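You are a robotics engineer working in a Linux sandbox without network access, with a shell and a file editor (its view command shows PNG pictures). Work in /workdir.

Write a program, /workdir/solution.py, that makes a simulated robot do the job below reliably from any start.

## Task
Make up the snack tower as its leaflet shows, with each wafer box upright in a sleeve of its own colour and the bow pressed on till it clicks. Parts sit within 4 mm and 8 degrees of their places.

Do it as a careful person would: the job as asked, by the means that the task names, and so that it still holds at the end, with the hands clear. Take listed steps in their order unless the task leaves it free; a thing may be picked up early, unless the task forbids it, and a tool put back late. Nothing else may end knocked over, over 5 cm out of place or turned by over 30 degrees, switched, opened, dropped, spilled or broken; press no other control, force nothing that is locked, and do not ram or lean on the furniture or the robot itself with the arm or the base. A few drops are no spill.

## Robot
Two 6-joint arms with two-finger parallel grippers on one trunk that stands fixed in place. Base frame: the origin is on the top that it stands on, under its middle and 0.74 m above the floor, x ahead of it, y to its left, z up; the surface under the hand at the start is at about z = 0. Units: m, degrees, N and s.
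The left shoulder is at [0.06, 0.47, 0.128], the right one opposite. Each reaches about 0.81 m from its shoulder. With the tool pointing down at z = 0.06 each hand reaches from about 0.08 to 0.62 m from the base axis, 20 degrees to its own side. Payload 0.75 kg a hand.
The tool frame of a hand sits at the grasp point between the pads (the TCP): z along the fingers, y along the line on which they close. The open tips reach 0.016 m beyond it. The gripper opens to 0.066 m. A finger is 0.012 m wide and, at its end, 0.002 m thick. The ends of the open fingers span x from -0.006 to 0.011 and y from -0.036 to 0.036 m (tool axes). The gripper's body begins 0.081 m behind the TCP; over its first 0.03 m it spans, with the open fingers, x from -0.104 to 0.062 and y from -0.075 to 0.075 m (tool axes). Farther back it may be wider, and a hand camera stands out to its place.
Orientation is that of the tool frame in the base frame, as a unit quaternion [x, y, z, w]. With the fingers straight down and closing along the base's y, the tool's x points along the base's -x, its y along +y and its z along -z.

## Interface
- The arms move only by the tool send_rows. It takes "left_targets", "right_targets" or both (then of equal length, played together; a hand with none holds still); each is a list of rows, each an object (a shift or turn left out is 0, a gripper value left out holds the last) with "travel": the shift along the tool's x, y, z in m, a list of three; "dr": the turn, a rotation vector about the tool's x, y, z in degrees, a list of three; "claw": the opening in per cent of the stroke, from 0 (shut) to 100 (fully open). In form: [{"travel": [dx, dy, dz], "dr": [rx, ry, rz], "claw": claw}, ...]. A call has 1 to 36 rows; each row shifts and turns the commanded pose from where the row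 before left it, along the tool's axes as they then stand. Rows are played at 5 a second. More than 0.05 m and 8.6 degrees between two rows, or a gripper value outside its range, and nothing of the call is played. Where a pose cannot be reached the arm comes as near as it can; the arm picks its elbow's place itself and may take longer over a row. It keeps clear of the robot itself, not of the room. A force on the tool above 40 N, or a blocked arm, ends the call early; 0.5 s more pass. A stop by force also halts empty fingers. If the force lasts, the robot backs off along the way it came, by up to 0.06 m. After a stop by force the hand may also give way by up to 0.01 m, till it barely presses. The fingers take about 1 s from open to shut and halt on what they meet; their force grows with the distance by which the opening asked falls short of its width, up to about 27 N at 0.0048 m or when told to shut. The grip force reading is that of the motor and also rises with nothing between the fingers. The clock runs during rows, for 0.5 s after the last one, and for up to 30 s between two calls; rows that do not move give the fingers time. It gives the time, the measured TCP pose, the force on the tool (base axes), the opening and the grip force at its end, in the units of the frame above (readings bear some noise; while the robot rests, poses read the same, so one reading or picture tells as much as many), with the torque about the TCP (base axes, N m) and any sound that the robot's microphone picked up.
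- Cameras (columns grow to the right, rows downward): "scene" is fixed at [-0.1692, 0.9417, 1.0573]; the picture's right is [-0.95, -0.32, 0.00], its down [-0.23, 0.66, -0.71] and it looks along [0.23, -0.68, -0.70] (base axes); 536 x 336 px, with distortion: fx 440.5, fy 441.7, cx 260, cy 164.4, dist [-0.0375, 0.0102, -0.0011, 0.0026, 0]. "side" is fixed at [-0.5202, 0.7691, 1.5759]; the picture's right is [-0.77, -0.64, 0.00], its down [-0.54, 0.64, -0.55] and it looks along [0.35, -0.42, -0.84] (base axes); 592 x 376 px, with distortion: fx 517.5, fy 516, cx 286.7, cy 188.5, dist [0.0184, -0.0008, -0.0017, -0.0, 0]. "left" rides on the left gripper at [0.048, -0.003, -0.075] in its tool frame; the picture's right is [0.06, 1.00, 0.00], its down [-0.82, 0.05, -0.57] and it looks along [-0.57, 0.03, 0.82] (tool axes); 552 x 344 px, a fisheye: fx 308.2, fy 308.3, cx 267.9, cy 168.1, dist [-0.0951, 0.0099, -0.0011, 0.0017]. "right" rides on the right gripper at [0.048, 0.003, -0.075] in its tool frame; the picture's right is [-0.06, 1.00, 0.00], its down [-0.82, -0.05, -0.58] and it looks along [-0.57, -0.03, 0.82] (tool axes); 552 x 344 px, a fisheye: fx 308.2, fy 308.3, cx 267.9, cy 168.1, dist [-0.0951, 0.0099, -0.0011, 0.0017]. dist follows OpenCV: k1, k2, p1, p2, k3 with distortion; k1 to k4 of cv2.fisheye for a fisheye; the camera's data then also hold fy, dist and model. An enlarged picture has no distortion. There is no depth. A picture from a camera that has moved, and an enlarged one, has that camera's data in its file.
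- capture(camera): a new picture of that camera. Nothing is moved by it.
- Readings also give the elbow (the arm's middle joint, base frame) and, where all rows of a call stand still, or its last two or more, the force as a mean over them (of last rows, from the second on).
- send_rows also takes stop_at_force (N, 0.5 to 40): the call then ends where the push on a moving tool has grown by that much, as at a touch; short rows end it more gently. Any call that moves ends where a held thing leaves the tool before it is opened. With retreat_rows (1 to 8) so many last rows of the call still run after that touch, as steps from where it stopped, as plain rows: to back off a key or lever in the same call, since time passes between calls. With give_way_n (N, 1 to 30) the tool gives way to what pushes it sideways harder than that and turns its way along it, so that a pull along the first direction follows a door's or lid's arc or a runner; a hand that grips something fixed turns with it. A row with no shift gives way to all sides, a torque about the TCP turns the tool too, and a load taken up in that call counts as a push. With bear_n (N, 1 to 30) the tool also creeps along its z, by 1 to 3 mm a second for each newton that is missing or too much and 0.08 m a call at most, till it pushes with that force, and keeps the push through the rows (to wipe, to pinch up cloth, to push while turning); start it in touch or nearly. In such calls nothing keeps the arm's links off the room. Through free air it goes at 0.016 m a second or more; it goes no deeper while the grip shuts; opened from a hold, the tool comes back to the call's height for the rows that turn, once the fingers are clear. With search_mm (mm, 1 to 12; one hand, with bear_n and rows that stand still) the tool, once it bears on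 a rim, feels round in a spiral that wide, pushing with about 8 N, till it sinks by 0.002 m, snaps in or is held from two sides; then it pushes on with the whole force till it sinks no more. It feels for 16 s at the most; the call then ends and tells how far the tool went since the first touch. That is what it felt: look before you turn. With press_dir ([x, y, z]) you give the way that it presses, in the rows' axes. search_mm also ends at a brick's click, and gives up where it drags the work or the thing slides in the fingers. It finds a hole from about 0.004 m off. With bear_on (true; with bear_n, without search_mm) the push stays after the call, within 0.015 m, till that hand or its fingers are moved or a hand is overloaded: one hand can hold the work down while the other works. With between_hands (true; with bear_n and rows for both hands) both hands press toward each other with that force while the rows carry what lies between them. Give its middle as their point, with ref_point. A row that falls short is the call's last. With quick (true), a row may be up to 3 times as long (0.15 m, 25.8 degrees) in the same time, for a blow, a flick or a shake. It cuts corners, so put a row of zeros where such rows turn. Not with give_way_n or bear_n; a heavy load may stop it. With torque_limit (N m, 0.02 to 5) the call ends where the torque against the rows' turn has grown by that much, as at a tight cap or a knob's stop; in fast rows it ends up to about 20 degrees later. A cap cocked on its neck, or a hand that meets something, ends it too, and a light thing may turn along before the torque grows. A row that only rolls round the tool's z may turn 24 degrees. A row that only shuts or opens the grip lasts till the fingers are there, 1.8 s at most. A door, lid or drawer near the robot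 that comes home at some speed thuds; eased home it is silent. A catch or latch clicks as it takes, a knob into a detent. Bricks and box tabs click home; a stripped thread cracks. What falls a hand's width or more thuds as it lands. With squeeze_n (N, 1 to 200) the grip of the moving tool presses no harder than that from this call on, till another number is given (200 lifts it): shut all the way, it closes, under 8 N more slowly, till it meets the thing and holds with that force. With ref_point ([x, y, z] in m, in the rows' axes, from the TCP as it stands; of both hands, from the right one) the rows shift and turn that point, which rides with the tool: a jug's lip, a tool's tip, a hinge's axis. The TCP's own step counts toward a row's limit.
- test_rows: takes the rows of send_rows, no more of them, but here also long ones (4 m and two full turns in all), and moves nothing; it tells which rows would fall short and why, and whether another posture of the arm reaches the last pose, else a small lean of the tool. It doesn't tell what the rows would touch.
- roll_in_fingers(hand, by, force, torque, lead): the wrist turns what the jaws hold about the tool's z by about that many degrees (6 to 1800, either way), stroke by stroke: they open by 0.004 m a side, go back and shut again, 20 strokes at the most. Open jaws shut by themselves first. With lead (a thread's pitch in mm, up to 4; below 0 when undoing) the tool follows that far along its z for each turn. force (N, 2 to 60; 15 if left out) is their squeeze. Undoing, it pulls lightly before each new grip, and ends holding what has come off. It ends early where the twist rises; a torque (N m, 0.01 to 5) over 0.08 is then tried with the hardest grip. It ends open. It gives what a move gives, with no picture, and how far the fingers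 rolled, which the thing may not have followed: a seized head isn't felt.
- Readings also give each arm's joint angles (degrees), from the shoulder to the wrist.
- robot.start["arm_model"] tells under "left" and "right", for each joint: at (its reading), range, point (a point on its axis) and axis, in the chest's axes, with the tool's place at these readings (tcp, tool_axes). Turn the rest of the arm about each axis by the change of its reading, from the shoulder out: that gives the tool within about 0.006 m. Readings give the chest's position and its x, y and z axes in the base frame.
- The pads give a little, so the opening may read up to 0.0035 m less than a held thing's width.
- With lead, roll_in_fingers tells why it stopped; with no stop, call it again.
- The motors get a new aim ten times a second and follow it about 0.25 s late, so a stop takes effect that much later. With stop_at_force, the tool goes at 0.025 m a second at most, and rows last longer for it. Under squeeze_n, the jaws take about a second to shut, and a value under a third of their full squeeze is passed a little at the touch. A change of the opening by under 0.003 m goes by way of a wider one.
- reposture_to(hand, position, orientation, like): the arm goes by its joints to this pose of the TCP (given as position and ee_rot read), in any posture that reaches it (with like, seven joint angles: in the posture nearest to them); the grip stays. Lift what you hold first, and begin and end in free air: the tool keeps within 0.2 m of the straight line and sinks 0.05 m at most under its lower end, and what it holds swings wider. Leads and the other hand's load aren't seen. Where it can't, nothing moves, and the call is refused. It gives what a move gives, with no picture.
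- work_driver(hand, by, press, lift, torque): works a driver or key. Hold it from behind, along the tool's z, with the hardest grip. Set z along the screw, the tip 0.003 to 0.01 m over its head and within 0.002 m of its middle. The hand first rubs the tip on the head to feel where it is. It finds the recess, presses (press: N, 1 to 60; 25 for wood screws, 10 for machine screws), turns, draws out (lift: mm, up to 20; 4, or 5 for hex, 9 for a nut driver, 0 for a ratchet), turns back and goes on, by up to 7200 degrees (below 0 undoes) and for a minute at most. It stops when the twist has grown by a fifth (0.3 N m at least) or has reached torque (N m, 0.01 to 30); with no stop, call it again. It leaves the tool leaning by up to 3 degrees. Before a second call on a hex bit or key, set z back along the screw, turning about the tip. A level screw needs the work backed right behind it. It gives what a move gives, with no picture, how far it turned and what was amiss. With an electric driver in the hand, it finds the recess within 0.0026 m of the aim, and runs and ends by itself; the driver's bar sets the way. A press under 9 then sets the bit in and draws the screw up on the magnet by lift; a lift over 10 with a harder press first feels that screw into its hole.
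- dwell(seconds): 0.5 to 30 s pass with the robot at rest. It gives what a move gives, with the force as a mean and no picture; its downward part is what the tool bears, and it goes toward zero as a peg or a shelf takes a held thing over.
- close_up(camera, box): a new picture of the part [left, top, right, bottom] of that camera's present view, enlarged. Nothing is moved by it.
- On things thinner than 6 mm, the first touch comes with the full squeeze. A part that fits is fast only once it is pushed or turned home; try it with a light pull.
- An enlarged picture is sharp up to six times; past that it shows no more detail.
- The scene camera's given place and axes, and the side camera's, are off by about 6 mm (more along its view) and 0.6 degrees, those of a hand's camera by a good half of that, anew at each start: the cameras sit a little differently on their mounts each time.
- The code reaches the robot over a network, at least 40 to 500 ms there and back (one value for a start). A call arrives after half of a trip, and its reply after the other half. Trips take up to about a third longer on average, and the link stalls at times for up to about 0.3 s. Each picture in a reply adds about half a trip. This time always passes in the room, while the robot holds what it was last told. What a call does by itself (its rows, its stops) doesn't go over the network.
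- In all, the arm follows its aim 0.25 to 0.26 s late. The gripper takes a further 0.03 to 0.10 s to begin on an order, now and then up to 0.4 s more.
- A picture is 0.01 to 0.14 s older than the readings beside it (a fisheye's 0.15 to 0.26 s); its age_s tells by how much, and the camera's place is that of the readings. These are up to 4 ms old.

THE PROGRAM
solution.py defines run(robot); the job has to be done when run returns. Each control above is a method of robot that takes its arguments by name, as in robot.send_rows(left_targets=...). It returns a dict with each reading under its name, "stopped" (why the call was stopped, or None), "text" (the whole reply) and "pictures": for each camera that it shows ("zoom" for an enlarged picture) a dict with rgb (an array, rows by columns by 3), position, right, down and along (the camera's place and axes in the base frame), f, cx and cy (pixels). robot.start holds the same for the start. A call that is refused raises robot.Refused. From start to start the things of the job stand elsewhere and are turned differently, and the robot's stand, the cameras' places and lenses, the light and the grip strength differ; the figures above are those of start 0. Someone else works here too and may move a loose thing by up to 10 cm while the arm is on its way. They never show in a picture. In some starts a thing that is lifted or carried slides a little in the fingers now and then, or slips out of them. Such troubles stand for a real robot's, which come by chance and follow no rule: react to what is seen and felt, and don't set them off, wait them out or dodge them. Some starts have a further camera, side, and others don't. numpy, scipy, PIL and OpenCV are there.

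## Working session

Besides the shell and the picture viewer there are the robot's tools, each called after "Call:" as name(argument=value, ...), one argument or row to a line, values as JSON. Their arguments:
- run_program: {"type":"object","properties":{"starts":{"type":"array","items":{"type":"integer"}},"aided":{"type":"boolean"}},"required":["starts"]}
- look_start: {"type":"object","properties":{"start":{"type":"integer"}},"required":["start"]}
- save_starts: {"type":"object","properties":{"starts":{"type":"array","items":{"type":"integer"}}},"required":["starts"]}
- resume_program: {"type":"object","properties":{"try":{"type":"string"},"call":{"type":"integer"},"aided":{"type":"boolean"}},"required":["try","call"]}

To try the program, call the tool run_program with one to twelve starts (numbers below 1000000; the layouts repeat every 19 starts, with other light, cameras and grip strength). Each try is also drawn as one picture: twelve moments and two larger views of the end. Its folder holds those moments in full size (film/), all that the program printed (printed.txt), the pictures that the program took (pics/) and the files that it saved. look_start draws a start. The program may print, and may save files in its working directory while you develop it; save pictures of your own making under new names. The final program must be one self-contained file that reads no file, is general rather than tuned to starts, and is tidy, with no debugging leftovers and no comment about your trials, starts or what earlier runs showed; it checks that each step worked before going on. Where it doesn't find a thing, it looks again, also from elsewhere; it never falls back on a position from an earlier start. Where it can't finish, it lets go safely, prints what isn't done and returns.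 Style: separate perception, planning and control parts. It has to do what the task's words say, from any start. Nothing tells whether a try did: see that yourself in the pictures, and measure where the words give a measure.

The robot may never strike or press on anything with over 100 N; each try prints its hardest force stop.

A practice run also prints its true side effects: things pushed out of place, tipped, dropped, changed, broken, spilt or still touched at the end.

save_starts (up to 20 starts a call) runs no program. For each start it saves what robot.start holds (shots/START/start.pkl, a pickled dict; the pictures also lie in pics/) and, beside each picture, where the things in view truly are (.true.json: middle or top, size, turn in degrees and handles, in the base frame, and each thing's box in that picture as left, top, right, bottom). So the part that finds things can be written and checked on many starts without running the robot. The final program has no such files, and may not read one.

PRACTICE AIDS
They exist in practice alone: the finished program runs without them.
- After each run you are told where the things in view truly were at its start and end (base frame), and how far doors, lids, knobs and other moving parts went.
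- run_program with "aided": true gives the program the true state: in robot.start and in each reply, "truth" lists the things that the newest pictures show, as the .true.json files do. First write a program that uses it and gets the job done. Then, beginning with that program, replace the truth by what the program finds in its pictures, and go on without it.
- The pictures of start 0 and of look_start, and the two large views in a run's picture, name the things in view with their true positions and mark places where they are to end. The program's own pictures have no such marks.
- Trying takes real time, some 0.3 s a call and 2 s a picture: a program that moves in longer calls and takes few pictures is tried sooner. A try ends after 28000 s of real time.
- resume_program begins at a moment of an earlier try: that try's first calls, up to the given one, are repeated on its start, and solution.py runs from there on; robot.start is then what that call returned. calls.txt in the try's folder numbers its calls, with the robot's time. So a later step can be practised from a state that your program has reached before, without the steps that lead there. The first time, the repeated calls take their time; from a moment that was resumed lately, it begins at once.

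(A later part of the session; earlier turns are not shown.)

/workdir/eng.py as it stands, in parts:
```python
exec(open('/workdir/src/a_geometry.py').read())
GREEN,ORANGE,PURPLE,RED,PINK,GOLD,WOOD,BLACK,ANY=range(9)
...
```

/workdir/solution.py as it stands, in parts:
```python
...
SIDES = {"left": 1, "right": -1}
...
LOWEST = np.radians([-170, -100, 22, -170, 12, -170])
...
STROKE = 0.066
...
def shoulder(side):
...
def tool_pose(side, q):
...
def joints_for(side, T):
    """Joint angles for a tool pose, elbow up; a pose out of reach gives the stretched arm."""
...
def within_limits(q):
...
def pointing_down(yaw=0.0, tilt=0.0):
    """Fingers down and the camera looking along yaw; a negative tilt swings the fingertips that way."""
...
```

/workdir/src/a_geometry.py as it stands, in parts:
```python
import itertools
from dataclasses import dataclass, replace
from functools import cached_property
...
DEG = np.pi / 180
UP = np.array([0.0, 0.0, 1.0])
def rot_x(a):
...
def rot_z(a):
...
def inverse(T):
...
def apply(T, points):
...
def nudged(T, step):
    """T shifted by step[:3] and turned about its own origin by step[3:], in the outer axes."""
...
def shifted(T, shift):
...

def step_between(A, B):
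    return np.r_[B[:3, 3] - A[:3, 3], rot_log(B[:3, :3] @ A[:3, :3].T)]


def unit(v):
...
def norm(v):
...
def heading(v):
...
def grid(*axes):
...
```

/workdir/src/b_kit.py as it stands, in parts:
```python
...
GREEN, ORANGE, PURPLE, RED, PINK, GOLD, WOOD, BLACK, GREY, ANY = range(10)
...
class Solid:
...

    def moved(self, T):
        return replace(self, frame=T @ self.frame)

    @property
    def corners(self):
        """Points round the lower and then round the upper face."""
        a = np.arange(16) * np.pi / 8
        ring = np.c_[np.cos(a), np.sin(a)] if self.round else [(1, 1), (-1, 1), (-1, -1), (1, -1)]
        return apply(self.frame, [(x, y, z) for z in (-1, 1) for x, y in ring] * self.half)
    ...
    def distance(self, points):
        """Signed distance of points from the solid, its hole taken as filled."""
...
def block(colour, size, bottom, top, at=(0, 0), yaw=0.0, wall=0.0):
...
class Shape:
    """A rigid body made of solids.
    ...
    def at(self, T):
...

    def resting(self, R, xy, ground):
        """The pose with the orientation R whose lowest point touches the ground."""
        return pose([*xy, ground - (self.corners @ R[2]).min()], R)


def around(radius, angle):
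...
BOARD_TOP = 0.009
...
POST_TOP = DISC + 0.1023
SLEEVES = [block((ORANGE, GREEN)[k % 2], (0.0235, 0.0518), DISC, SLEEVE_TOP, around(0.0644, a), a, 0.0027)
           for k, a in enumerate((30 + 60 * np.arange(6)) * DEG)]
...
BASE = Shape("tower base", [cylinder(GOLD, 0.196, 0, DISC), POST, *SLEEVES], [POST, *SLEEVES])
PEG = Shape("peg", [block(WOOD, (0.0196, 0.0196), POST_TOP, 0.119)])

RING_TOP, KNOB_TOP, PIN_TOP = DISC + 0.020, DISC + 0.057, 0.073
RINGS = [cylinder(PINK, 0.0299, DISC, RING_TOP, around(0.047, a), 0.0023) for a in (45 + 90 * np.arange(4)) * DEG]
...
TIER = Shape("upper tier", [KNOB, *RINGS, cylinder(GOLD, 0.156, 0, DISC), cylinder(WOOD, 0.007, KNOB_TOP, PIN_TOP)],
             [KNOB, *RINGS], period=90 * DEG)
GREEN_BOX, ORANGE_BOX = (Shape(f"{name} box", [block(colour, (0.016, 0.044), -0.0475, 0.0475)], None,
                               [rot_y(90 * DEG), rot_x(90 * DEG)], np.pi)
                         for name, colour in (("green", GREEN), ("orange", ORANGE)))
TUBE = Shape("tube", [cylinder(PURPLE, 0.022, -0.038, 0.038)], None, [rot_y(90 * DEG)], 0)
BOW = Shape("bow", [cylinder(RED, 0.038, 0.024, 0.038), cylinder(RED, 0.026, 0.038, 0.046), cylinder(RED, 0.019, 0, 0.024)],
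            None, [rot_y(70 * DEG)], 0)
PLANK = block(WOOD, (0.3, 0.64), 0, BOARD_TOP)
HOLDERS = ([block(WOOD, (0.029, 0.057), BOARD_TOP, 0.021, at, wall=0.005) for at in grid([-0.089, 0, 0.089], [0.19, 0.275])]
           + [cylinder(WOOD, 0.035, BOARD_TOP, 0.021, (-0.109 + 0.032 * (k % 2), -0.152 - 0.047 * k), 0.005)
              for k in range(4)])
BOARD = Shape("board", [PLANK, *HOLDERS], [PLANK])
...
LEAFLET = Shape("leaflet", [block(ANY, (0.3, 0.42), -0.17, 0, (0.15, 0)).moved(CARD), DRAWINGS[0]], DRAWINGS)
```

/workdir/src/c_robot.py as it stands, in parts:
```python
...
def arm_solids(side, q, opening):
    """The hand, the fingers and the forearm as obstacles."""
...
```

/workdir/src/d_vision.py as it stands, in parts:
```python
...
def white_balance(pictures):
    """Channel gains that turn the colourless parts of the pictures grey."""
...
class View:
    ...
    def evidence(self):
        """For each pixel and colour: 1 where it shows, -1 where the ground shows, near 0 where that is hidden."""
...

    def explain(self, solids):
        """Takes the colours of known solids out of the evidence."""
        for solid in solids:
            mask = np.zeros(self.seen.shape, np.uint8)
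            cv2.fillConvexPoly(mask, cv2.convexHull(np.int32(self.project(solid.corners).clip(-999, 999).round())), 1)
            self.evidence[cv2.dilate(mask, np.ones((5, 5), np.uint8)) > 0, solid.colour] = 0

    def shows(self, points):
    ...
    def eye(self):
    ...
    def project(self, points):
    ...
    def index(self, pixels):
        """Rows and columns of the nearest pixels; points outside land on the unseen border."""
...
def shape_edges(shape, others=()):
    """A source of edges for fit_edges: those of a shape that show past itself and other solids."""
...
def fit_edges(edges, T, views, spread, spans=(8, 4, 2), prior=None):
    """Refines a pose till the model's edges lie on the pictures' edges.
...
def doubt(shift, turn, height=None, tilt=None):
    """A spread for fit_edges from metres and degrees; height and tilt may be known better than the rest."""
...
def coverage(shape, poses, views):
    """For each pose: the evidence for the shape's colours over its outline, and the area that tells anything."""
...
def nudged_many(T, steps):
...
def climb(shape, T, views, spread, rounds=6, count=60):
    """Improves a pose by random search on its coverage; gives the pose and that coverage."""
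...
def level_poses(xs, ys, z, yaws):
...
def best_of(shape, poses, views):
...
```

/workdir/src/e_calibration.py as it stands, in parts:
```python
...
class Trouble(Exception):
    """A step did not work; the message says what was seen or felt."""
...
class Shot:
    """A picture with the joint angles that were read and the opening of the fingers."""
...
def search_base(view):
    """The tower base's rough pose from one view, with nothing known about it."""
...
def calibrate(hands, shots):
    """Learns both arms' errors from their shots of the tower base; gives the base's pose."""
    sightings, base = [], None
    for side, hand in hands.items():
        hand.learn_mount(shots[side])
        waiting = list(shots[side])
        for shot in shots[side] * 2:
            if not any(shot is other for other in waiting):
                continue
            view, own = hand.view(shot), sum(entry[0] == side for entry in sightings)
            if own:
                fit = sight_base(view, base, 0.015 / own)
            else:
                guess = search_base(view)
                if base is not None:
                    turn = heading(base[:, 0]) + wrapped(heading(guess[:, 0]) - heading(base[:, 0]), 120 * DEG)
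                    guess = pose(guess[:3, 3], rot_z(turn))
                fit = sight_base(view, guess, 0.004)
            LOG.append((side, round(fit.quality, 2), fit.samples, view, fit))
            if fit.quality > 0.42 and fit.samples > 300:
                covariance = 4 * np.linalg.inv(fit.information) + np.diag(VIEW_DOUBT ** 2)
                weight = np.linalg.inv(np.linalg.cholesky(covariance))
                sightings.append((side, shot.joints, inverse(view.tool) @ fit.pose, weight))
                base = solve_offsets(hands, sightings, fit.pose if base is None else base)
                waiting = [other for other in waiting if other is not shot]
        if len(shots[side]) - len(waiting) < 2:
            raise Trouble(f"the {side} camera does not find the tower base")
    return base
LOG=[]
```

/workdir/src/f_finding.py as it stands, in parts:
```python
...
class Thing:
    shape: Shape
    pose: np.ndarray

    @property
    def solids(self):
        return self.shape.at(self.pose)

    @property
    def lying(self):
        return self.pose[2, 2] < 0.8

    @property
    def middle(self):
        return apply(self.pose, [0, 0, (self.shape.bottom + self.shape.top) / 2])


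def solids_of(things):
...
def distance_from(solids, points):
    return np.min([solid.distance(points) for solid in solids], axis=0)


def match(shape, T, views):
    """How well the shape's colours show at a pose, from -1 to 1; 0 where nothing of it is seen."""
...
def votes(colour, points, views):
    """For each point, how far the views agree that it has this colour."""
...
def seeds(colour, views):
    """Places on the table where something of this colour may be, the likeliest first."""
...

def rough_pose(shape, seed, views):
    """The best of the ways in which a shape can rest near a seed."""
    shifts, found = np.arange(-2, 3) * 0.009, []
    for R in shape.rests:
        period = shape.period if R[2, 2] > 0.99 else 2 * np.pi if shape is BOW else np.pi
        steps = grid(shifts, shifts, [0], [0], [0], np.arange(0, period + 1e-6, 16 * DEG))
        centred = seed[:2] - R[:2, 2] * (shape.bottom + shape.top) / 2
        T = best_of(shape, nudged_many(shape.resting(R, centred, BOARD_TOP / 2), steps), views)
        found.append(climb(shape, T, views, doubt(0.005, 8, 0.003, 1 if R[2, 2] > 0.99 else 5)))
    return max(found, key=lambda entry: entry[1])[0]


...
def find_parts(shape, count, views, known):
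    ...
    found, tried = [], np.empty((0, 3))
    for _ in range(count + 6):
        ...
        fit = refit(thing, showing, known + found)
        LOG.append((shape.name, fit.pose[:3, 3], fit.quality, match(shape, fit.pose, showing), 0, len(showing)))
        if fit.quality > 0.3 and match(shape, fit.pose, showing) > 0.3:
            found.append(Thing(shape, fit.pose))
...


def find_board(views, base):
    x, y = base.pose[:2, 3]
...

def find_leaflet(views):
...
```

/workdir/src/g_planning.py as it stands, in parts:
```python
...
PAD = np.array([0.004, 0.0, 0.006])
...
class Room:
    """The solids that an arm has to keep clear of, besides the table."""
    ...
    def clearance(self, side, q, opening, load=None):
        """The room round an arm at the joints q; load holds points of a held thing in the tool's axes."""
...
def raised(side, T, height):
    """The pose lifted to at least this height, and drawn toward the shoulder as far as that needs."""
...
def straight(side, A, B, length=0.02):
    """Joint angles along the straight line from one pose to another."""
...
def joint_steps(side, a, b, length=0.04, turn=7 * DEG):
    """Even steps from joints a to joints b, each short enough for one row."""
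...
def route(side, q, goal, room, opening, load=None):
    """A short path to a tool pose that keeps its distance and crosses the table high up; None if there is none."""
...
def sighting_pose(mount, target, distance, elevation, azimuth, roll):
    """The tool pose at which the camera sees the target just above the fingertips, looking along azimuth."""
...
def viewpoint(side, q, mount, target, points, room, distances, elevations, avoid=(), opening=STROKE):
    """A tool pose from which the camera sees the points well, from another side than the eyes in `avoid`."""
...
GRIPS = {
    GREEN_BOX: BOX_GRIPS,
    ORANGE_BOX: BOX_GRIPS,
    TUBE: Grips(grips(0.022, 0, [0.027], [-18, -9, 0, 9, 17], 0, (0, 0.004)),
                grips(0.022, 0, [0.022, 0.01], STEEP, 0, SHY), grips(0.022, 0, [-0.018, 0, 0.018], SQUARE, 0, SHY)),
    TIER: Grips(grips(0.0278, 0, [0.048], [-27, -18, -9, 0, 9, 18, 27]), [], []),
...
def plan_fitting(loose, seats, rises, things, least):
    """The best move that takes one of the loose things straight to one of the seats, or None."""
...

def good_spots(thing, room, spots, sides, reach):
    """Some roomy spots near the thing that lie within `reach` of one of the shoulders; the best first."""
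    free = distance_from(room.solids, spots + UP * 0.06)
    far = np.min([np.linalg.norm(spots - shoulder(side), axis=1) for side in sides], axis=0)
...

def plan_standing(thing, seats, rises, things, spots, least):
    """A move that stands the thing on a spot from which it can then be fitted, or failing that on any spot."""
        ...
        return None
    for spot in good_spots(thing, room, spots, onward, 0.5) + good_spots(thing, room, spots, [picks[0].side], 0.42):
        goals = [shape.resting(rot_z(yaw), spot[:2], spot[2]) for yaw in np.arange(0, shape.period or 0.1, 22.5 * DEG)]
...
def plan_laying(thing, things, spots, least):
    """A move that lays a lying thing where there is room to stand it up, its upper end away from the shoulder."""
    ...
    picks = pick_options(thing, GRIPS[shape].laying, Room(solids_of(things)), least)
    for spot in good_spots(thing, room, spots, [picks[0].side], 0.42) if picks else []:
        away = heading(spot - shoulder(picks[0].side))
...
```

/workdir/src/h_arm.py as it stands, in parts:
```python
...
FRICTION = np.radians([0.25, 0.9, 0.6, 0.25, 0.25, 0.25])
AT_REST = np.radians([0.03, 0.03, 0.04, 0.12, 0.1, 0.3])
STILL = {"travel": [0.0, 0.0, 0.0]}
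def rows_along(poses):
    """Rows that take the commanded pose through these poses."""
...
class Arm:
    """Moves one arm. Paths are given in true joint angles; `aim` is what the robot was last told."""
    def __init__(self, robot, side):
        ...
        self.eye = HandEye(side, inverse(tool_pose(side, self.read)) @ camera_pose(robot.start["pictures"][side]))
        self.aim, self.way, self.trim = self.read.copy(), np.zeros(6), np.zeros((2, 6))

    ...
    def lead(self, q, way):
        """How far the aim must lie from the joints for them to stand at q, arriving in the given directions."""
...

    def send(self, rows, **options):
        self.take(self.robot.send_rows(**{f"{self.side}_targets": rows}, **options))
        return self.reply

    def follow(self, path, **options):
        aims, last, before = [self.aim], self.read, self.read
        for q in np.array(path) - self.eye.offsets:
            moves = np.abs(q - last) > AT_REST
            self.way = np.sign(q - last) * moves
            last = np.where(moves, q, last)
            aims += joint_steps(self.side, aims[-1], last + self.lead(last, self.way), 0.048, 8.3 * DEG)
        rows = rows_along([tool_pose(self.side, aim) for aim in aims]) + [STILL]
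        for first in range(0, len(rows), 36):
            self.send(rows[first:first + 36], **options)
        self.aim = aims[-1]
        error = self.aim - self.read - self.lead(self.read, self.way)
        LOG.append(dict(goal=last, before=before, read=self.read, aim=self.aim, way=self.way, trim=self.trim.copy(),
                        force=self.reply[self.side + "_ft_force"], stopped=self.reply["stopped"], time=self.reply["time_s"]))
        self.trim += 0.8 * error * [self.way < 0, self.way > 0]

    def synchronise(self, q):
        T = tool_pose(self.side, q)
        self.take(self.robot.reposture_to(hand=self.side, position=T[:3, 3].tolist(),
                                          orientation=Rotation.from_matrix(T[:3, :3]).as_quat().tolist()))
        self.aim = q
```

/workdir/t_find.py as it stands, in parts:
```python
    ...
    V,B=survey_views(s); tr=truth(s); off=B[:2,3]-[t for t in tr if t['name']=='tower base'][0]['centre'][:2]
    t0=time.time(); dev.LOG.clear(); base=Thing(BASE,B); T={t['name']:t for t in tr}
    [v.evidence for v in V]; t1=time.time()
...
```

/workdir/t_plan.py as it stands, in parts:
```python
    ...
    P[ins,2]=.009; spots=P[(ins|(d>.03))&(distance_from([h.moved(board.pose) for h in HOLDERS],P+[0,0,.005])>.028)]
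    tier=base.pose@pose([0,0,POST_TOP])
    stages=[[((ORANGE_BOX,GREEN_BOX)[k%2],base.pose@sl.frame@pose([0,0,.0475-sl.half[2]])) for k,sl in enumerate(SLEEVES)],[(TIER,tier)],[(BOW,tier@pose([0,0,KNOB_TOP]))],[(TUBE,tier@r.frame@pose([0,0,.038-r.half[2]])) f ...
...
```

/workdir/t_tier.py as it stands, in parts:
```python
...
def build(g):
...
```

```bash
cd /workdir && export OMP_NUM_THREADS=1 OPENBLAS_NUM_THREADS=1 && python3 - <<'EOF'
s=open('src/a_geometry.py').read()
s=s.replace("import itertools\n","import copy\nimport itertools\n")
s=s.replace('''def step_between''','''def levelled(T):
    return pose(T[:3, 3], rot_z(heading(T[:, 0])))


def step_between''')
open('src/a_geometry.py','w').write(s)

s=open('src/b_kit.py').read()
s=s.replace('''    def resting(self''','''    def moved(self, T):
        """The same body, described in other axes."""
        other = copy.copy(self)
        other.solids, other.corners = self.at(T), apply(T, self.corners)
        other.points, other.normals = apply(T, self.points), self.normals @ T[:3, :3].T
        return other

    def resting(self''')
s=s.replace('''PEG = Shape("peg", [block(WOOD, (0.0196, 0.0196), POST_TOP, 0.119)])''','''PEG = Shape("peg", [block(WOOD, (0.0196, 0.0196), POST_TOP, 0.119), block(WOOD, (0.013, 0.013), 0.119, 0.127)])''')
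open('src/b_kit.py','w').write(s)

s=open('src/d_vision.py').read()
s=s.replace('''    def explain(self''','''    def moved(self, T):
        other = copy.copy(self)
        other.tool, other.pose = T @ self.tool, T @ self.pose
        return other

    def explain(self''')
open('src/d_vision.py','w').write(s)

s=open('src/e_calibration.py').read()
s=s.replace("            LOG.append((side, round(fit.quality, 2), fit.samples, view, fit))\n","").replace("LOG=[]\n","").replace("LOG=[]","")
open('src/e_calibration.py','w').write(s)

s=open('src/f_finding.py').read()
s=s.replace("        LOG.append((shape.name, fit.pose[:3, 3], fit.quality, match(shape, fit.pose, showing), 0, len(showing)))\n","")
s=s.replace('''    pose: np.ndarray

    @property
    def solids''','''    pose: np.ndarray
    inspected: bool = False

    @property
    def solids''')
a=s.index('def rough_pose'); b=s.index('def find_board')
s=s[:a]+'''def rough_poses(shape, seed, views):
    """For each way in which the shape can rest, its best pose near a seed."""
    shifts = np.arange(-2, 3) * 0.009
    for R in shape.rests:
        period = shape.period if R[2, 2] > 0.99 else 2 * np.pi if shape is BOW else np.pi
        steps = grid(shifts, shifts, [0], [0], [0], np.arange(0, period + 1e-6, 16 * DEG))
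        centred = seed[:2] - R[:2, 2] * (shape.bottom + shape.top) / 2
        T = best_of(shape, nudged_many(shape.resting(R, centred, BOARD_TOP / 2), steps), views)
        yield climb(shape, T, views, doubt(0.005, 8, 0.003, 0 if R[2, 2] > 0.99 else 5))[0]


def refit(thing, views, others, spread=None, spans=(6, 4, 2)):
    """Fits a thing that is roughly known; one that stands upright is kept so."""
    near = [other for other in others if other is not thing and norm(other.middle - thing.middle) < 0.2
            and other.shape not in (BOARD, LEAFLET)]
    upright = thing.pose[2, 2] > 0.999
    spread = doubt(0.005, 8, 0.002, 0.4 if upright else 5) if spread is None else spread
    return fit_edges(shape_edges(thing.shape, solids_of(near)), thing.pose, views, spread, spans,
                     levelled(thing.pose) if upright else None)


def nearest_views(views, point):
    return sorted((view for view in views if view.shows(point)), key=lambda view: norm(view.eye - point))[:8]


def confirm(thing, views, others, shift=0.004):
    """The thing as the views show it near its known pose, or None if they do not."""
    start = climb(thing.shape, thing.pose, views, doubt(shift, 5, 0.0005, 0))[0]
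    fit = refit(replace(thing, pose=start), views, [other for other in others if other is not thing])
    return replace(thing, pose=fit.pose) if fit.quality > 0.3 and match(thing.shape, fit.pose, views) > 0.3 else None


def find_parts(shape, count, views, known):
    """Up to `count` more things of this shape; what they cover is taken out of the views' evidence."""
    found, tried = [], np.empty((0, 3))
    for _ in range(count + 6):
        fresh = [seed for seed in seeds(shape.colour, views) if distance_from(solids_of(known + found), seed) > 0.002
                 and np.all(np.linalg.norm(tried - seed, axis=1) > 0.02)] if len(found) < count else []
        if not fresh:
            break
        showing = nearest_views(views, fresh[0])
        fits = [refit(Thing(shape, T), showing, known + found) for T in rough_poses(shape, fresh[0], showing)]
        fit = max(fits, key=lambda fit: fit.quality * coverage(shape, fit.pose[None], showing)[0][0])
        if len(showing) > 1 and fit.quality > 0.33 and match(shape, fit.pose, showing) > 0.3:
            found.append(Thing(shape, fit.pose))
            for view in views:
                view.explain(found[-1].solids)
        else:
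            tried = np.vstack([tried, fresh[0]])
    return found


def print_balance(thing, views):
    """From 1, where the white print lies toward the upper end of the thing's pose, to -1 for the other end."""
    if thing.shape is TUBE:
        angle, z = grid(np.arange(36) * 10 * DEG, np.linspace(0.002, 0.011, 7)).T
        normals = np.c_[np.cos(angle), np.sin(angle), 0 * z]
        points = 0.011 * normals + np.outer(z, UP)
    else:
        points = grid([-0.008, 0.008], np.linspace(-0.017, 0.017, 18), np.linspace(0.02, 0.038, 12))
        normals = points * [1 / 0.008, 0, 0]
    totals = np.zeros(2)
    for view in views:
        lightness = view.lab[..., 0]
        strokes = cv2.morphologyEx(lightness, cv2.MORPH_TOPHAT, np.ones((9, 9), np.uint8)) / (lightness + 20)
        ends = [apply(thing.pose, points * [1, 1, sign]) for sign in (1, -1)]
        facing = (unit(view.eye - ends[0]) * (normals @ thing.pose[:3, :3].T)).sum(1)
        weight = np.maximum(facing - 0.3, 0) * view.shows(ends[0]) * view.shows(ends[1])
        totals += [weight @ np.maximum(strokes[view.index(view.project(end))] - 0.03, 0) for end in ends]
    return (totals[0] - totals[1]) / (totals.sum() + 0.3)


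def peg_turn(base, views):
    """The base looks the same every 120 degrees but for its square peg; gives the pose in which that fits too."""
    def quality(T):
        edges = shape_edges(PEG, BASE.at(T))
        return sum(fit_edges(edges, T, [view], doubt(0.002, 0.5), (4, 2)).quality for view in views)

    return max((base @ pose(R=rot_z(k * 120 * DEG)) for k in range(3)), key=quality)


def level_ground(views, board, standing):
    """Spots on the board and the table near it: x, y, z and the radius of the level ground around each."""
    xs, ys = np.arange(-0.32, 0.33, 0.01), np.arange(-0.48, 0.49, 0.01)
    local = grid(xs, ys, [0])
    on_board = np.all(np.abs(local[:, :2]) < PLANK.half[:2], axis=1)
    local[on_board, 2] = BOARD_TOP
    points = apply(board.pose, local)
    bare = np.where(on_board, votes(WOOD, points, views), votes(GREY, points, views)) > 0
    bare |= distance_from(solids_of(standing), points + UP * 0.02) < 0.02
    bare &= (distance_from(HOLDERS, local + UP * 0.005) > 0.005) & (points[:, 0] > 0)
    radius = sum(ndimage.distance_transform_edt(np.pad((bare & side).reshape(len(xs), -1), 1))[1:-1, 1:-1]
                 for side in (on_board, ~on_board)).ravel() * 0.01 - 0.005
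    return np.c_[points, radius][radius > 0.02]


def find_held(shape, slip, views, loose=False):
    """How a held part has shifted in the fingers; the shape and the views are given in the tool's axes."""
    spread = np.r_[0.004, 0.0007, 0.004, np.radians([1, 5, 1])]
    if loose:
        spread = np.maximum(spread, doubt(0.003, 3))
    fit = fit_edges(shape_edges(shape), slip, views, spread, (10, 6, 3, 2))
    start = climb(shape, slip, views, spread, rounds=8, count=100)[0]
    other = fit_edges(shape_edges(shape), start, views, spread, (10, 6, 3, 2), slip)
    return other if other.quality > fit.quality + 0.03 else fit


'''+s[b:]
s=s.replace("return np.min([solid.distance(points) for solid in solids], axis=0)","return np.min([solid.distance(points) for solid in solids] or [np.ones(len(points))], axis=0)")
open('src/f_finding.py','w').write(s)

s=open('src/g_planning.py').read()
s=s.replace('''def good_spots(thing, room, spots, sides, reach):
    """Some roomy spots near the thing that lie within `reach` of one of the shoulders; the best first."""
''','''def good_spots(thing, room, ground, radius, sides, reach):
    """Some roomy spots near the thing that lie within `reach` of one of the shoulders; the best first."""
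    spots = ground[ground[:, 3] > radius, :3]
''').replace("things, spots, least","things, ground, least")
s=s.replace("    for spot in good_spots(thing, room, spots, onward, 0.5) + good_spots(thing, room, spots, [picks[0].side], 0.42):","    for spot in (good_spots(thing, room, ground, 0.03, onward, 0.5)\n                 + good_spots(thing, room, ground, 0.03, [picks[0].side], 0.42)):")
s=s.replace("good_spots(thing, room, spots, [picks[0].side], 0.42) if picks","good_spots(thing, room, ground, 0.052, [picks[0].side], 0.42) if picks")
open('src/g_planning.py','w').write(s)
s=open('t_plan.py').read()
s=s.replace("    tier=base.pose","    spots=np.c_[spots,np.ones(len(spots))]\n    tier=base.pose"); open('t_plan.py','w').write(s)

s=open('src/h_arm.py').read()
s=s.replace("AT_REST = np.radians([0.03, 0.03, 0.04, 0.12, 0.1, 0.3])","AT_REST = np.radians([0.05, 0.07, 0.08, 0.15, 0.12, 0.35])")
a=s.index('    def send(')
s=s[:a]+'''    def send(self, rows, **options):
        self.take(self.robot.send_rows(**{f"{self.side}_targets": rows}, **options))
        if self.reply["stopped"]:
            self.aim = self.read + self.lead(self.read, np.zeros(6))
            raise Trouble(f"the {self.side} arm stopped: {self.reply['stopped']}")

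    def follow(self, path, free=True):
        """Goes through a list of joint angles; in free air it learns from where the joints come to rest."""
        aims, last = [self.aim], self.read
        for q in np.array(path) - self.eye.offsets:
            way = np.sign(q - last) * (np.abs(q - last) > AT_REST)
            last = np.where(way, q, last)
            aims += joint_steps(self.side, aims[-1], last + self.lead(last, way), 0.048, 8.3 * DEG)
        rows = rows_along([tool_pose(self.side, aim) for aim in aims]) + [STILL] * (2 if len(aims) > 4 else 1)
        for first in range(0, len(rows), 36):
            self.send(rows[first:first + 36])
        self.aim = aims[-1]
        if free:
            error = self.aim - self.read - self.lead(self.read, way)
            self.trim += error * (0.1 * np.abs(way) + 0.35 * np.array([way < 0, way > 0]))

    def settle(self, goal, tip=(0, 0, 0), tolerance=0.001, tries=8):
        """Repeats small moves till a point of the tool lies over its place; tells whether it got there."""
        for attempt in range(tries + 1):
            miss = apply(self.tool, tip) - apply(goal, tip)
            if norm(miss[:2]) < tolerance and abs(miss[2]) < 0.0025 and norm(step_between(self.tool, goal)[3:]) < DEG:
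                return True
            if attempt < tries:
                self.follow(straight(self.side, self.tool, goal))
        return False

    def lower(self, goal, step, beyond=0.0):
        """Goes down to a pose step by step, till it is there or is held up; gives the height that is left."""
        start = self.tool[2, 3] - goal[2, 3]
        for height in np.linspace(start, -beyond, int(abs(start + beyond) / step) + 2)[1:]:
            self.follow([joints_for(self.side, shifted(goal, UP * height))], free=False)
            if self.tool[2, 3] - goal[2, 3] - height > 0.0045:
                break
        return self.tool[2, 3] - goal[2, 3]

    def rise(self, height):
        """Goes straight up, by that height or as far as it reaches."""
        path = straight(self.side, self.tool, shifted(self.tool, UP * height), 0.008)
        self.follow([q for q in path if q[2] > LOWEST[2] - 6 * DEG] or [self.joints], free=False)

    def set_fingers(self, opening, **options):
        self.send([{**STILL, "claw": float(100 * min(1, opening / STROKE))}, STILL], **options)

    def synchronise(self, q):
        """Goes to q by a call that also sets the robot's own aim, which a stop leaves unknown."""
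        T = tool_pose(self.side, q)
        try:
            self.take(self.robot.reposture_to(hand=self.side, position=T[:3, 3].tolist(),
                                              orientation=Rotation.from_matrix(T[:3, :3]).as_quat().tolist()))
        except self.robot.Refused:
            return
        self.aim, self.trim = q, np.zeros((2, 6))

    def shoot(self):
        return Shot(self.robot.capture(camera=self.side)["pictures"][self.side], self.read, self.opening)

    def look(self):
        return self.eye.view(self.shoot())

    @property
    def solids(self):
        return arm_solids(self.side, self.joints, self.opening)
'''
s=s.replace("self.aim, self.way, self.trim = self.read.copy(), np.zeros(6), np.zeros((2, 6))","self.aim, self.trim = self.read, np.zeros((2, 6))")
open('src/h_arm.py','w').write(s)
EOF
cat > src/i_job.py <<'EOF'


# ======================================================================
# The job: what is known of the table
# ======================================================================

# Poses from which the left camera looks over its half of the table: x, y, z, yaw and tilt. The right mirrors them.
SURVEY = [(0.22, 0.17, 0.28, -75, 5), (0.14, 0.14, 0.3, 150, 15), (0.38, 0.14, 0.3, 60, 15), (0.08, 0.2, 0.3, 30, 15),
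          (0.08, 0.26, 0.3, 0, 30), (0.14, 0.38, 0.3, -90, 0), (0.44, 0.38, 0.3, -90, 15), (0.44, 0.38, 0.3, 150, 30)]
# Views of the tower base for calibration: elevation, azimuth off the shoulder's direction, and roll.
CALIBRATION = [(70, 0, 80), (62, -55, 0), (55, 0, 0), (62, 55, 0), (70, 0, -80), (76, 0, -150)]
UNSEEN = Shape("whatever may be there", [block(ANY, (1.0, 1.3), 0, 0.14, (0.3, 0)), block(ANY, (0.4, 0.7), 0, 0.28, (0.7, 0))])


@dataclass(eq=False)
class Seat:
    """A part's place on its host; it is entered straight down over the depth."""

    shape: Shape
    host: Thing
    local: np.ndarray
    depth: float
    filled: bool = False

    @property
    def pose(self):
        return self.host.pose @ self.local

    @property
    def rises(self):
        return 0.002, self.depth + HOVER


HOVER = 0.008


def seat_in(socket, shape, host):
    return Seat(shape, host, socket.frame @ pose(UP * (shape.top - socket.half[2])), 2 * socket.half[2])


class World:
    """The tower with its seats, the loose parts and the things around them."""

    def __init__(self):
        self.base, self.tier = Thing(BASE, np.eye(4)), Thing(TIER, np.eye(4))
        self.steps = [
            [seat_in(sleeve, GREEN_BOX if sleeve.colour == GREEN else ORANGE_BOX, self.base) for sleeve in SLEEVES],
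            [Seat(TIER, self.base, pose(UP * POST_TOP), PEG.top - POST_TOP)],
            [Seat(BOW, self.tier, pose(UP * KNOB_TOP), PIN_TOP - KNOB_TOP)],
            [seat_in(ring, TUBE, self.tier) for ring in RINGS],
        ]
        self.seats, self.tier_seat = sum(self.steps, []), self.steps[1][0]
        self.loose, self.around, self.ground = [], [], None
        self.unseen = [Thing(UNSEEN, np.eye(4))]

    @property
    def tower(self):
        placed = [self.tier if seat is self.tier_seat else Thing(seat.shape, seat.pose) for seat in self.seats if seat.filled]
        return [self.base, Thing(PEG, self.base.pose), *placed]

    @property
    def things(self):
        return self.unseen or self.tower + self.around + self.loose

    def missing(self, shape):
        """How many parts of this shape are neither on the tower nor known to lie about."""
        return (sum(seat.shape is shape and not seat.filled for seat in self.seats)
                - sum(thing.shape is shape for thing in self.loose))

    def shift_tower(self, host, T):
        """Takes a new pose of the base or the tier, and moves the other one along."""
        change = T @ inverse(host.pose)
        self.base.pose, self.tier.pose = change @ self.base.pose, change @ self.tier.pose

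    def sight_host(self, host, view, hidden_by=()):
        """The pose of the base or the tier as this view shows it."""
        others = solids_of(thing for thing in self.tower if thing is not host) + list(hidden_by)
        fit = fit_edges(shape_edges(host.shape, others), host.pose, [view], doubt(0.004, 2, 0.003, 0.5), (12, 8, 5, 3, 2),
                        levelled(host.pose))
        if fit.quality < 0.36 or fit.samples < 40:
            raise Trouble(f"the {host.shape.name} does not show where it was")
        return fit.pose

    def find_tower(self, views):
        """Finds the tower as built so far, which may have been moved."""
        parts = [thing.shape.moved(inverse(self.base.pose) @ thing.pose) for thing in self.tower if thing.shape is not PEG]
        whole = Shape("tower", [solid for part in parts for solid in part.solids],
                      [solid for part in parts for solid in part.solids if solid.colour not in (GOLD, WOOD)])
        x, y, yaw = *self.base.pose[:2, 3], heading(self.base.pose[:, 0])
        views, T = nearest_views(views, self.base.middle), levelled(self.base.pose)
        if match(whole, T, views) < 0.45:
            near = np.arange(-0.12, 0.121, 0.015)
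            T = best_of(whole, level_poses(x + near, y + near, T[2, 3], yaw + np.radians([-40, -20, 0, 20, 40])), views[:4])
            T = climb(whole, T, views, doubt(0.008, 8, 0, 0))[0]
        self.shift_tower(self.base, fit_edges(shape_edges(whole), T, views, doubt(0.005, 4, 0.002, 0.2)).pose)

    def take_stock(self, views):
        """Brings all that is known up to date with views of the whole table."""
        self.find_tower(views)
        for seat in self.seats:
            seat.filled = seat.filled and match(seat.shape, seat.pose, nearest_views(views, seat.pose[:3, 3])) > -0.2
        for view in views:
            view.explain(solids_of(self.tower))
        board, leaflet = find_board(views, self.base), find_leaflet(views)
        self.around = [Thing(BOARD, board.pose)] + [Thing(LEAFLET, leaflet.pose)] * (leaflet.quality > 0.35)
        kept = [confirm(thing, nearest_views(views, thing.middle), self.things) for thing in self.loose]
        self.loose, self.unseen = [thing for thing in kept if thing], []
        for view in views:
            view.explain(solids_of(self.loose))
        for shape in GRIPS:
            self.loose += find_parts(shape, self.missing(shape), views, self.things)
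        self.ground = level_ground(views, self.around[0], [thing for thing in self.loose if not thing.lying])


# ======================================================================
# The job: the steps
# ======================================================================

SQUEEZE = {GREEN_BOX: 12, ORANGE_BOX: 12, TUBE: 12, TIER: 20, BOW: 15}


class Job:
    def __init__(self, robot):
        self.world = World()
        self.arms = {side: Arm(robot, side) for side in SIDES}
        self.parked, self.random = set(), np.random.default_rng(0)

    # ---- Moving about

    def other(self, arm):
        return next(other for other in self.arms.values() if other is not arm)

    def room(self, arm):
        return Room(solids_of(self.world.things) + self.other(arm).solids)

    def go(self, arm, goal, load=None):
        path = route(arm.side, arm.joints, goal, self.room(arm), arm.opening, load)
        if path is None:
            raise Trouble(f"the {arm.side} arm finds no free way")
        self.parked.discard(arm.side)
        arm.follow(path)

    def park(self, arm):
        if arm.side not in self.parked:
            rest = pose([0.25, 0.45 * SIDES[arm.side], 0.3], pointing_down())
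            self.go(arm, rest)
            self.parked.add(arm.side)

    def shots_from(self, arm, poses):
        """A shot from each of the poses that the arm can get to."""
        shots = []
        for T in poses:
            q = joints_for(arm.side, T)
            if within_limits(q) and self.room(arm).clearance(arm.side, q, arm.opening) > 0.015:
                self.go(arm, T)
                shots.append(arm.shoot())
        return shots

    def views_of(self, arm, points, distances, elevations, count, hidden_by=()):
        """Moves the arm's camera round some points, and yields a view from each place."""
        eyes, target = [], points.mean(0)
        for _ in range(count):
            room = Room(self.room(arm).solids + list(hidden_by))
            T = viewpoint(arm.side, arm.joints, arm.eye.mount, target, points, room, distances, elevations, eyes, arm.opening)
            if T is None:
                raise Trouble(f"the {arm.side} camera finds no place to look from")
            self.go(arm, T)
            eyes.append(apply(T, arm.eye.mount[:3, 3]))
            yield arm.look()

    # ---- Looking over the table

    def survey_poses(self, side, wander=0.0):
        for x, y, z, yaw, tilt in SURVEY + self.random.normal(size=(len(SURVEY), 5)) * [0.03, 0.03, 0, 50, 6] * wander:
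            yield pose([x, y * SIDES[side], z], pointing_down(yaw * SIDES[side] * DEG, tilt * DEG))

    def get_ready(self):
        """Calibrates both arms on the tower base and finds all parts."""
        self.clear_hands()
        near, wide = {}, {}
        for side, arm in self.arms.items():
            first, *rest = self.survey_poses(side)
            near[side] = self.shots_from(arm, [first])
            arm.eye.gains = white_balance([shot.picture for shot in near[side]])
            target = search_base(arm.eye.view(near[side][0]))[:3, 3] + UP * 0.03
            facing = heading(target - shoulder(side))
            near[side] += self.shots_from(arm, [
                sighting_pose(arm.eye.mount, target, 0.29, elevation, facing + azimuth * SIDES[side], roll * SIDES[side])
                for elevation, azimuth, roll in np.radians(CALIBRATION)])
            wide[side] = self.shots_from(arm, rest)
            self.park(arm)
        base = calibrate({side: arm.eye for side, arm in self.arms.items()}, near)
        views = [arm.eye.view(shot) for side, arm in self.arms.items() for shot in near[side][::2] + wide[side]]
        self.world.base.pose = peg_turn(base, nearest_views(views, base[:3, 3] + UP * POST_TOP))
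        self.world.take_stock(views)

    def survey(self):
        """Looks over the whole table again, from somewhat other places than before."""
        self.clear_hands()
        views = []
        for side, arm in self.arms.items():
            views += map(arm.eye.view, self.shots_from(arm, self.survey_poses(side, 1.0)))
            self.park(arm)
        self.world.take_stock(views)

    def clear_hands(self):
        for arm in self.arms.values():
            self.park(arm)
            arm.synchronise(arm.read)
            arm.set_fingers(STROKE)

    def inspect(self, thing):
        """Looks at a lying part from close by, for its exact pose and for which end is up."""
        arm = min(self.arms.values(), key=lambda arm: norm(thing.middle - shoulder(arm.side)))
        self.park(self.other(arm))
        top = apply(thing.pose, thing.shape.points)
        views, balance = [], 0.0
        for view in self.views_of(arm, top[top[:, 2] > thing.middle[2]] + UP * 0.012, (0.17, 0.21, 0.25), (50, 65), 4):
            views.append(view)
            if len(views) > 1:
                seen = confirm(thing, views, self.world.things)
                if seen is None:
                    raise Trouble(f"the {thing.shape.name} does not show where it was")
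                thing.pose, balance = seen.pose, 1.0 if thing.shape is BOW else print_balance(seen, views)
                if abs(balance) > 0.25:
                    break
        thing.pose, thing.inspected = thing.pose @ pose(R=rot_x(np.pi * (balance < 0))), True

    # ---- Taking and putting down

    def take(self, arm, move):
        """Checks from above that the thing is still there, grips it and lifts it. False if it needs a new plan."""
        thing, grip = move.thing, move.grip
        self.park(self.other(arm))
        self.go(arm, raised(arm.side, move.start @ grip.tool, (move.start @ grip.tool)[2, 3] + 0.05))
        arm.set_fingers(grip.opening)
        seen = confirm(replace(thing, pose=move.start), [arm.look()], [t for t in self.world.things if t is not thing])
        if seen is None:
            raise Trouble(f"the {thing.shape.name} does not show where it was")
        change, thing.pose, move.start = step_between(move.start, seen.pose), seen.pose, seen.pose
        if norm(change[:3]) > 0.01 or norm(change[3:]) > 15 * DEG:
            return False
        goal = seen.pose @ grip.tool
        arm.settle(shifted(goal, UP * 0.028), PAD, 0.002)
        if arm.lower(goal, 0.012) > 0.006:
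            arm.rise(0.04)
            raise Trouble(f"the fingers were held up above the {thing.shape.name}")
        arm.settle(goal, PAD, 0.0015, tries=2)
        arm.set_fingers(0, squeeze_n=SQUEEZE[thing.shape])
        if not holds(arm, grip):
            self.let_go(arm, grip)
            raise Trouble(f"the fingers did not close on the {thing.shape.name}")
        self.world.loose.remove(thing)
        return True

    def let_go(self, arm, grip):
        arm.set_fingers(max(grip.release, arm.opening + 0.008))
        arm.rise(0.045)

    def gauge(self, arm, load, view):
        """Measures with the arm's own camera how the part sits in its fingers."""
        if not holds(arm, load.grip):
            raise Trouble(f"the {load.shape.name} slipped out of the fingers")
        fit = find_held(load.shape, load.slip, [view.moved(inverse(view.tool))])
        if fit.quality > 0.3:
            load.slip = fit.pose

    def put_down(self, arm, load, place):
        """Sets the held part on the ground, and gives the pose that it has there."""
        self.go(arm, shifted(load.tool_for(place), UP * 0.025), load.points)
        self.gauge(arm, load, arm.look())
        arm.settle(shifted(load.tool_for(place), UP * 0.012), tolerance=0.002)
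        arm.lower(load.tool_for(place), 0.004, beyond=0.0015)
        self.let_go(arm, load.grip)

    def line_up(self, arm, load, seat, goal):
        """Measures the held part against its host; gives the tool pose that seats it."""
        relative = inverse(seat.host.pose) @ goal
        view, held = arm.look(), load.shape.at(arm.tool @ load.slip)
        self.gauge(arm, load, view)
        if seat.shape in (TIER, BOW):
            points = apply(arm.tool @ load.slip, load.shape.corners)
            points = points[points[:, 2] < points[:, 2].min() + 0.01] - UP * 0.004
            views = []
            for view in self.views_of(self.other(arm), points, (0.2, 0.24, 0.28), (18, 28, 38), 2):
                seen = self.world.sight_host(seat.host, view, held + arm.solids)
                views.append(view.moved(inverse(arm.tool) @ seat.host.pose @ inverse(seen)))
            load.slip = find_held(load.shape, load.slip, views, loose=True).pose
        else:
            self.world.shift_tower(seat.host, self.world.sight_host(seat.host, view, load.shape.at(arm.tool @ load.slip)))
        return seat.host.pose @ relative

    def insert(self, arm, load, seat, goal):
        """Lowers the held part into its seat; a part that is held up is lifted, measured again and tried anew."""
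        height = seat.depth + HOVER
        self.go(arm, shifted(load.tool_for(goal), UP * (height + 0.004)), load.points)
        for _ in range(4):
            goal = self.line_up(arm, load, seat, goal)
            tool, tip = load.tool_for(goal), load.foot
            if norm((apply(arm.tool, tip) - apply(tool, tip))[:2]) > 0.006:
                arm.settle(shifted(tool, UP * height), tip, 0.002)
                continue
            arm.settle(shifted(tool, UP * height), tip)
            left = arm.lower(tool, 0.004, beyond=0.002)
            if left < 0.004:
                return goal
            arm.rise(height - left + 0.002)
        raise Trouble(f"the {seat.shape.name} does not go into its place")

    def check_seated(self, arm, seat, goal):
        view, thing = arm.look(), Thing(seat.shape, goal)
        if seat.shape is not TIER:
            relative = inverse(seat.host.pose) @ goal
            self.world.shift_tower(seat.host, self.world.sight_host(seat.host, view, thing.solids))
            thing.pose = seat.host.pose @ relative
        fit = refit(thing, [view], self.world.tower, doubt(0.004, 4), (10, 6, 3, 2))
        miss = step_between(thing.pose, fit.pose)
        if fit.quality < 0.3 or norm(miss[:3]) > 0.005 or norm(miss[3:]) > 7 * DEG:
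            raise Trouble(f"the {seat.shape.name} does not sit in its place")
        seat.filled = True
        if seat.shape is TIER:
            self.world.tier.pose = fit.pose

    def carry_out(self, move, seat):
        arm, thing = self.arms[move.side], move.thing
        if not self.take(arm, move):
            return
        load = Load(move.grip, thing.shape, inverse(arm.tool) @ move.start @ move.grip.tool)
        try:
            arm.rise(0.03)
            self.gauge(arm, load, arm.look())
            if seat:
                goal = self.insert(arm, load, seat, move.goal)
            else:
                self.put_down(arm, load, move.goal)
                self.world.loose.append(Thing(thing.shape, move.goal, True))
        except Trouble:
            if holds(arm, move.grip):
                self.put_down(arm, load, move.start)
            raise
        if seat:
            self.let_go(arm, move.grip)
            self.check_seated(arm, seat, goal)

    # ---- Deciding what to do next

    def next_move(self, seats):
        """The next move toward filling these seats, and the seat if that move ends in one."""
        world = self.world
        parts = [thing for thing in world.loose if any(seat.shape is thing.shape for seat in seats)]
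        places = {shape: [seat.pose for seat in seats if seat.shape is shape] for shape in GRIPS}
        rises = seats[0].rises
        for least in (0.0, -0.003):
            moves = [plan_fitting([thing], places[thing.shape], rises, world.things, least) for thing in parts]
            if any(moves):
                move = min(filter(None, moves), key=lambda move: move.cost)
                return move, min(seats, key=lambda seat: norm((seat.pose - move.goal)[:3, 3]))
            for thing in parts:
                if thing.lying and not thing.inspected:
                    self.inspect(thing)
                move = plan_standing(thing, places[thing.shape], rises, world.things, world.ground, least)
                if thing.lying and not move:
                    move = plan_laying(thing, world.things, world.ground, least)
                if move:
                    return move, None
        raise Trouble(f"no way is found to bring a {seats[0].shape.name} to its place")

    def run(self):
        troubles = 0
        while troubles < 8:
            seats = next(filter(None, ([seat for seat in step if not seat.filled] for step in self.world.steps)), None)
            if seats is None:
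                break
            try:
                self.carry_out(*self.next_move(seats))
            except Trouble as trouble:
                print(f"Looking again: {trouble}.")
                troubles += 1
                self.survey()
        self.clear_hands()


class Load:
    """A part in the fingers: its shape in the tool's axes as planned, and how it has shifted from there."""

    def __init__(self, grip, shape, slip):
        self.grip, self.shape = grip, shape.moved(inverse(grip.tool))
        self.sole = apply(inverse(grip.tool), UP * shape.bottom)
        step = step_between(np.eye(4), slip)
        self.slip = nudged(np.eye(4), step * [1, 0, 1, 0, 1, 0])

    @property
    def points(self):
        return apply(self.slip, np.concatenate([self.shape.corners, self.shape.points]))

    @property
    def foot(self):
        return apply(self.slip, self.sole)

    def tool_for(self, place):
        return place @ self.grip.tool @ inverse(self.slip)


def holds(arm, grip):
    return -0.006 < arm.opening - grip.width < 0.004
EOF
cat > exp/main.py <<'EOF'

import pickle, time, traceback, io, os, builtins
MM=np.r_[[1e3]*3,[1/DEG]*3]
SHAPES={s.name:s for s in(BASE,PEG,TIER,BOW,TUBE,GREEN_BOX,ORANGE_BOX,BOARD,LEAFLET,UNSEEN)}
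class Recorder:
    def __init__(self, robot):
        self.robot=robot; self.start=robot.start; self.Refused=robot.Refused; self.calls=[]; self.f=open('log.txt','w',buffering=1); self.truth=robot.start.get('truth'); self.n0=0; self.store=open('calls.pkl','wb'); pickle.dump(self.start,self.store); self.t=0
    def note(self,*a): builtins.print('#%d t%.0f c%.0f'%(self.n0,self.t,time.process_time()),*a,file=self.f)
    def __getattr__(self,name):
        def call(**k):
            try: r=getattr(self.robot,name)(**k)
            except self.robot.Refused as e: self.note('REFUSED',name,e); raise
            self.n0+=1; pickle.dump((self.n0,name,k,r),self.store); self.store.flush(); self.t=r.get('time_s',self.t)
            if r.get('truth'): self.truth=r['truth']
            if r.get('stopped'): self.note('STOP',name,r['stopped'])
            for line in r.get('text','').split('\n'):
                if any(w in line.lower() for w in('sound','click','thud','heard')): self.note('SOUND',line[:200])
            return r
        return call
def dump_state(job,name):
    class P(pickle.Pickler):
        def persistent_id(s,o):
            if isinstance(o,Shape) and SHAPES.get(o.name) is o: return ('shape',o.name)
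            if isinstance(o,Recorder): return ('robot',)
            if isinstance(o,type) and globals().get(o.__name__) is o and o.__name__ in('Job','World','Thing','Seat','Arm','HandEye'): return ('class',o.__name__)
    P(open(name,'wb')).dump(job)
def load_state(name,R):
    class U(pickle.Unpickler):
        def persistent_load(s,p): return SHAPES[p[1]] if p[0]=='shape' else R if p[0]=='robot' else globals()[p[1]]
    return U(open(name,'rb')).load()
def f1(v): return '['+' '.join('%.1f'%x for x in v)+']'
def instrument(R):
    G=globals(); G['print']=lambda *a:R.note('PRINT',*a)
    def wrap(owner,name,after,before=None):
        f=owner[name] if owner is G else getattr(owner,name)
        def g(*a,**k):
            if before: before(*a,**k)
            r=f(*a,**k)
            if after: R.note(name,after(r,*a,**k))
            return r
        owner.__setitem__(name,g) if owner is G else setattr(owner,name,g)
    def nearest(p):
        if not R.truth: return ''
        t=min(R.truth,key=lambda t:norm(t['centre']-p)); return 'TRUE %s %s y%s t%s'%(t['name'],f1(np.array(t['centre'])*1e3),t.get('yaw'),t.get('tilt'))
    desc=lambda t:'%s%s%s'%(t.shape.name[:2],f1(t.middle*1e3),'L' if t.lying else '')
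    wrap(World,'take_stock',lambda r,w,v:'base %s %.1f; '%(f1(w.base.pose[:3,3]*1e3),heading(w.base.pose[:,0])/DEG)+' '.join(map(desc,w.loose))+' missing %s filled %s'%([w.missing(s) for s in GRIPS],''.join('01'[int(s.filled)] for s in w.seats)))
    wrap(G,'calibrate',lambda r,h,s:[f1(x.offsets/DEG) for x in h.values()])
    wrap(G,'find_held',lambda r,s,slip,v,**k:'q%.2f n%d %s from %s'%(r.quality,r.samples,f1(step_between(np.eye(4),r.pose)*MM),f1(step_between(np.eye(4),slip)*MM)))
    wrap(G,'print_balance',lambda r,*a:'%.2f'%r)
    fe=G['fit_edges']; last=[None]
    def fe2(*a,**k): last[0]=fe(*a,**k); return last[0]
    G['fit_edges']=fe2; q=lambda:'q%.2f n%d'%(last[0].quality,last[0].samples)
    wrap(G,'confirm',lambda r,t,v,*a,**k:'%s %s m%.2f %s'%(desc(t),q(),match(t.shape,last[0].pose,v),f1(step_between(t.pose,last[0].pose)*MM)))
    wrap(World,'sight_host',lambda r,w,h,*a:'%s %s'%(q(),f1(step_between(levelled(h.pose),r)*MM)))
    wrap(Arm,'settle',lambda r,a,goal,tip=(0,0,0),*x,**k:'%s %s'%(r,f1((apply(a.tool,tip)-apply(goal,tip))*1e3)))
    wrap(Arm,'lower',lambda r,a,goal,*x,**k:'%s F%s'%(f1(step_between(goal,a.tool)*MM),f1(a.reply[a.side+'_ft_force'])))
    wrap(Arm,'set_fingers',lambda r,a,o,**k:'%.1f -> %.1f F%.1f'%(o*1e3,a.opening*1e3,a.reply[a.side+'_grasp_force']))
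    wrap(Job,'check_seated',lambda r,j,a,s,g:'%s miss %s %s'%(q(),f1(step_between(s.pose,last[0].pose)[:3]*1e3),nearest(Thing(s.shape,g).middle)))
    wrap(Job,'next_move',lambda r,j,s:'==== %s %s w%.0f lean%.0f cost%.1f -> %s %s'%(r[0].side,desc(r[0].thing),r[0].grip.width*1e3,np.arctan2(r[0].grip.tool[2,0],-r[0].grip.tool[2,2])/DEG,r[0].cost,f1(r[0].goal[:3,3]*1e3),'seat' if r[1] else 'ground'),lambda j,s:dump_state(j,'state_%d.pkl'%R.n0))
def run(robot):
    R=Recorder(robot); instrument(R)
    try:
        if RESUME:
            job=load_state('/workdir/runs/%s/state_%d.pkl'%RESUME,R); R.n0=RESUME[1]
        else:
            job=Job(R); job.get_ready()
        if STEPS: job.world.steps=job.world.steps[:STEPS]
        job.run(); R.note('END',''.join('01'[int(s.filled)] for s in job.world.seats))
    except Exception: R.note(traceback.format_exc())
EOF
cat > build.sh <<'EOF'
#!/bin/bash
# usage: build.sh [STEPS] [RESUME]  -> solution.py (dev harness)
cd /workdir; cat src/[a-y]_*.py exp/main.py > solution.py; echo "STEPS=${1:-0}; RESUME=${2:-None}" >> solution.py; python3 -m py_compile solution.py && wc -l solution.py
EOF
./build.sh 1; sed -i 's/dev.LOG.clear(); //' t_find.py; python3 -m pyflakes solution.py 2>&1 | head
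```

```text
1854 solution.py
python3.13: No module named pyflakes
```

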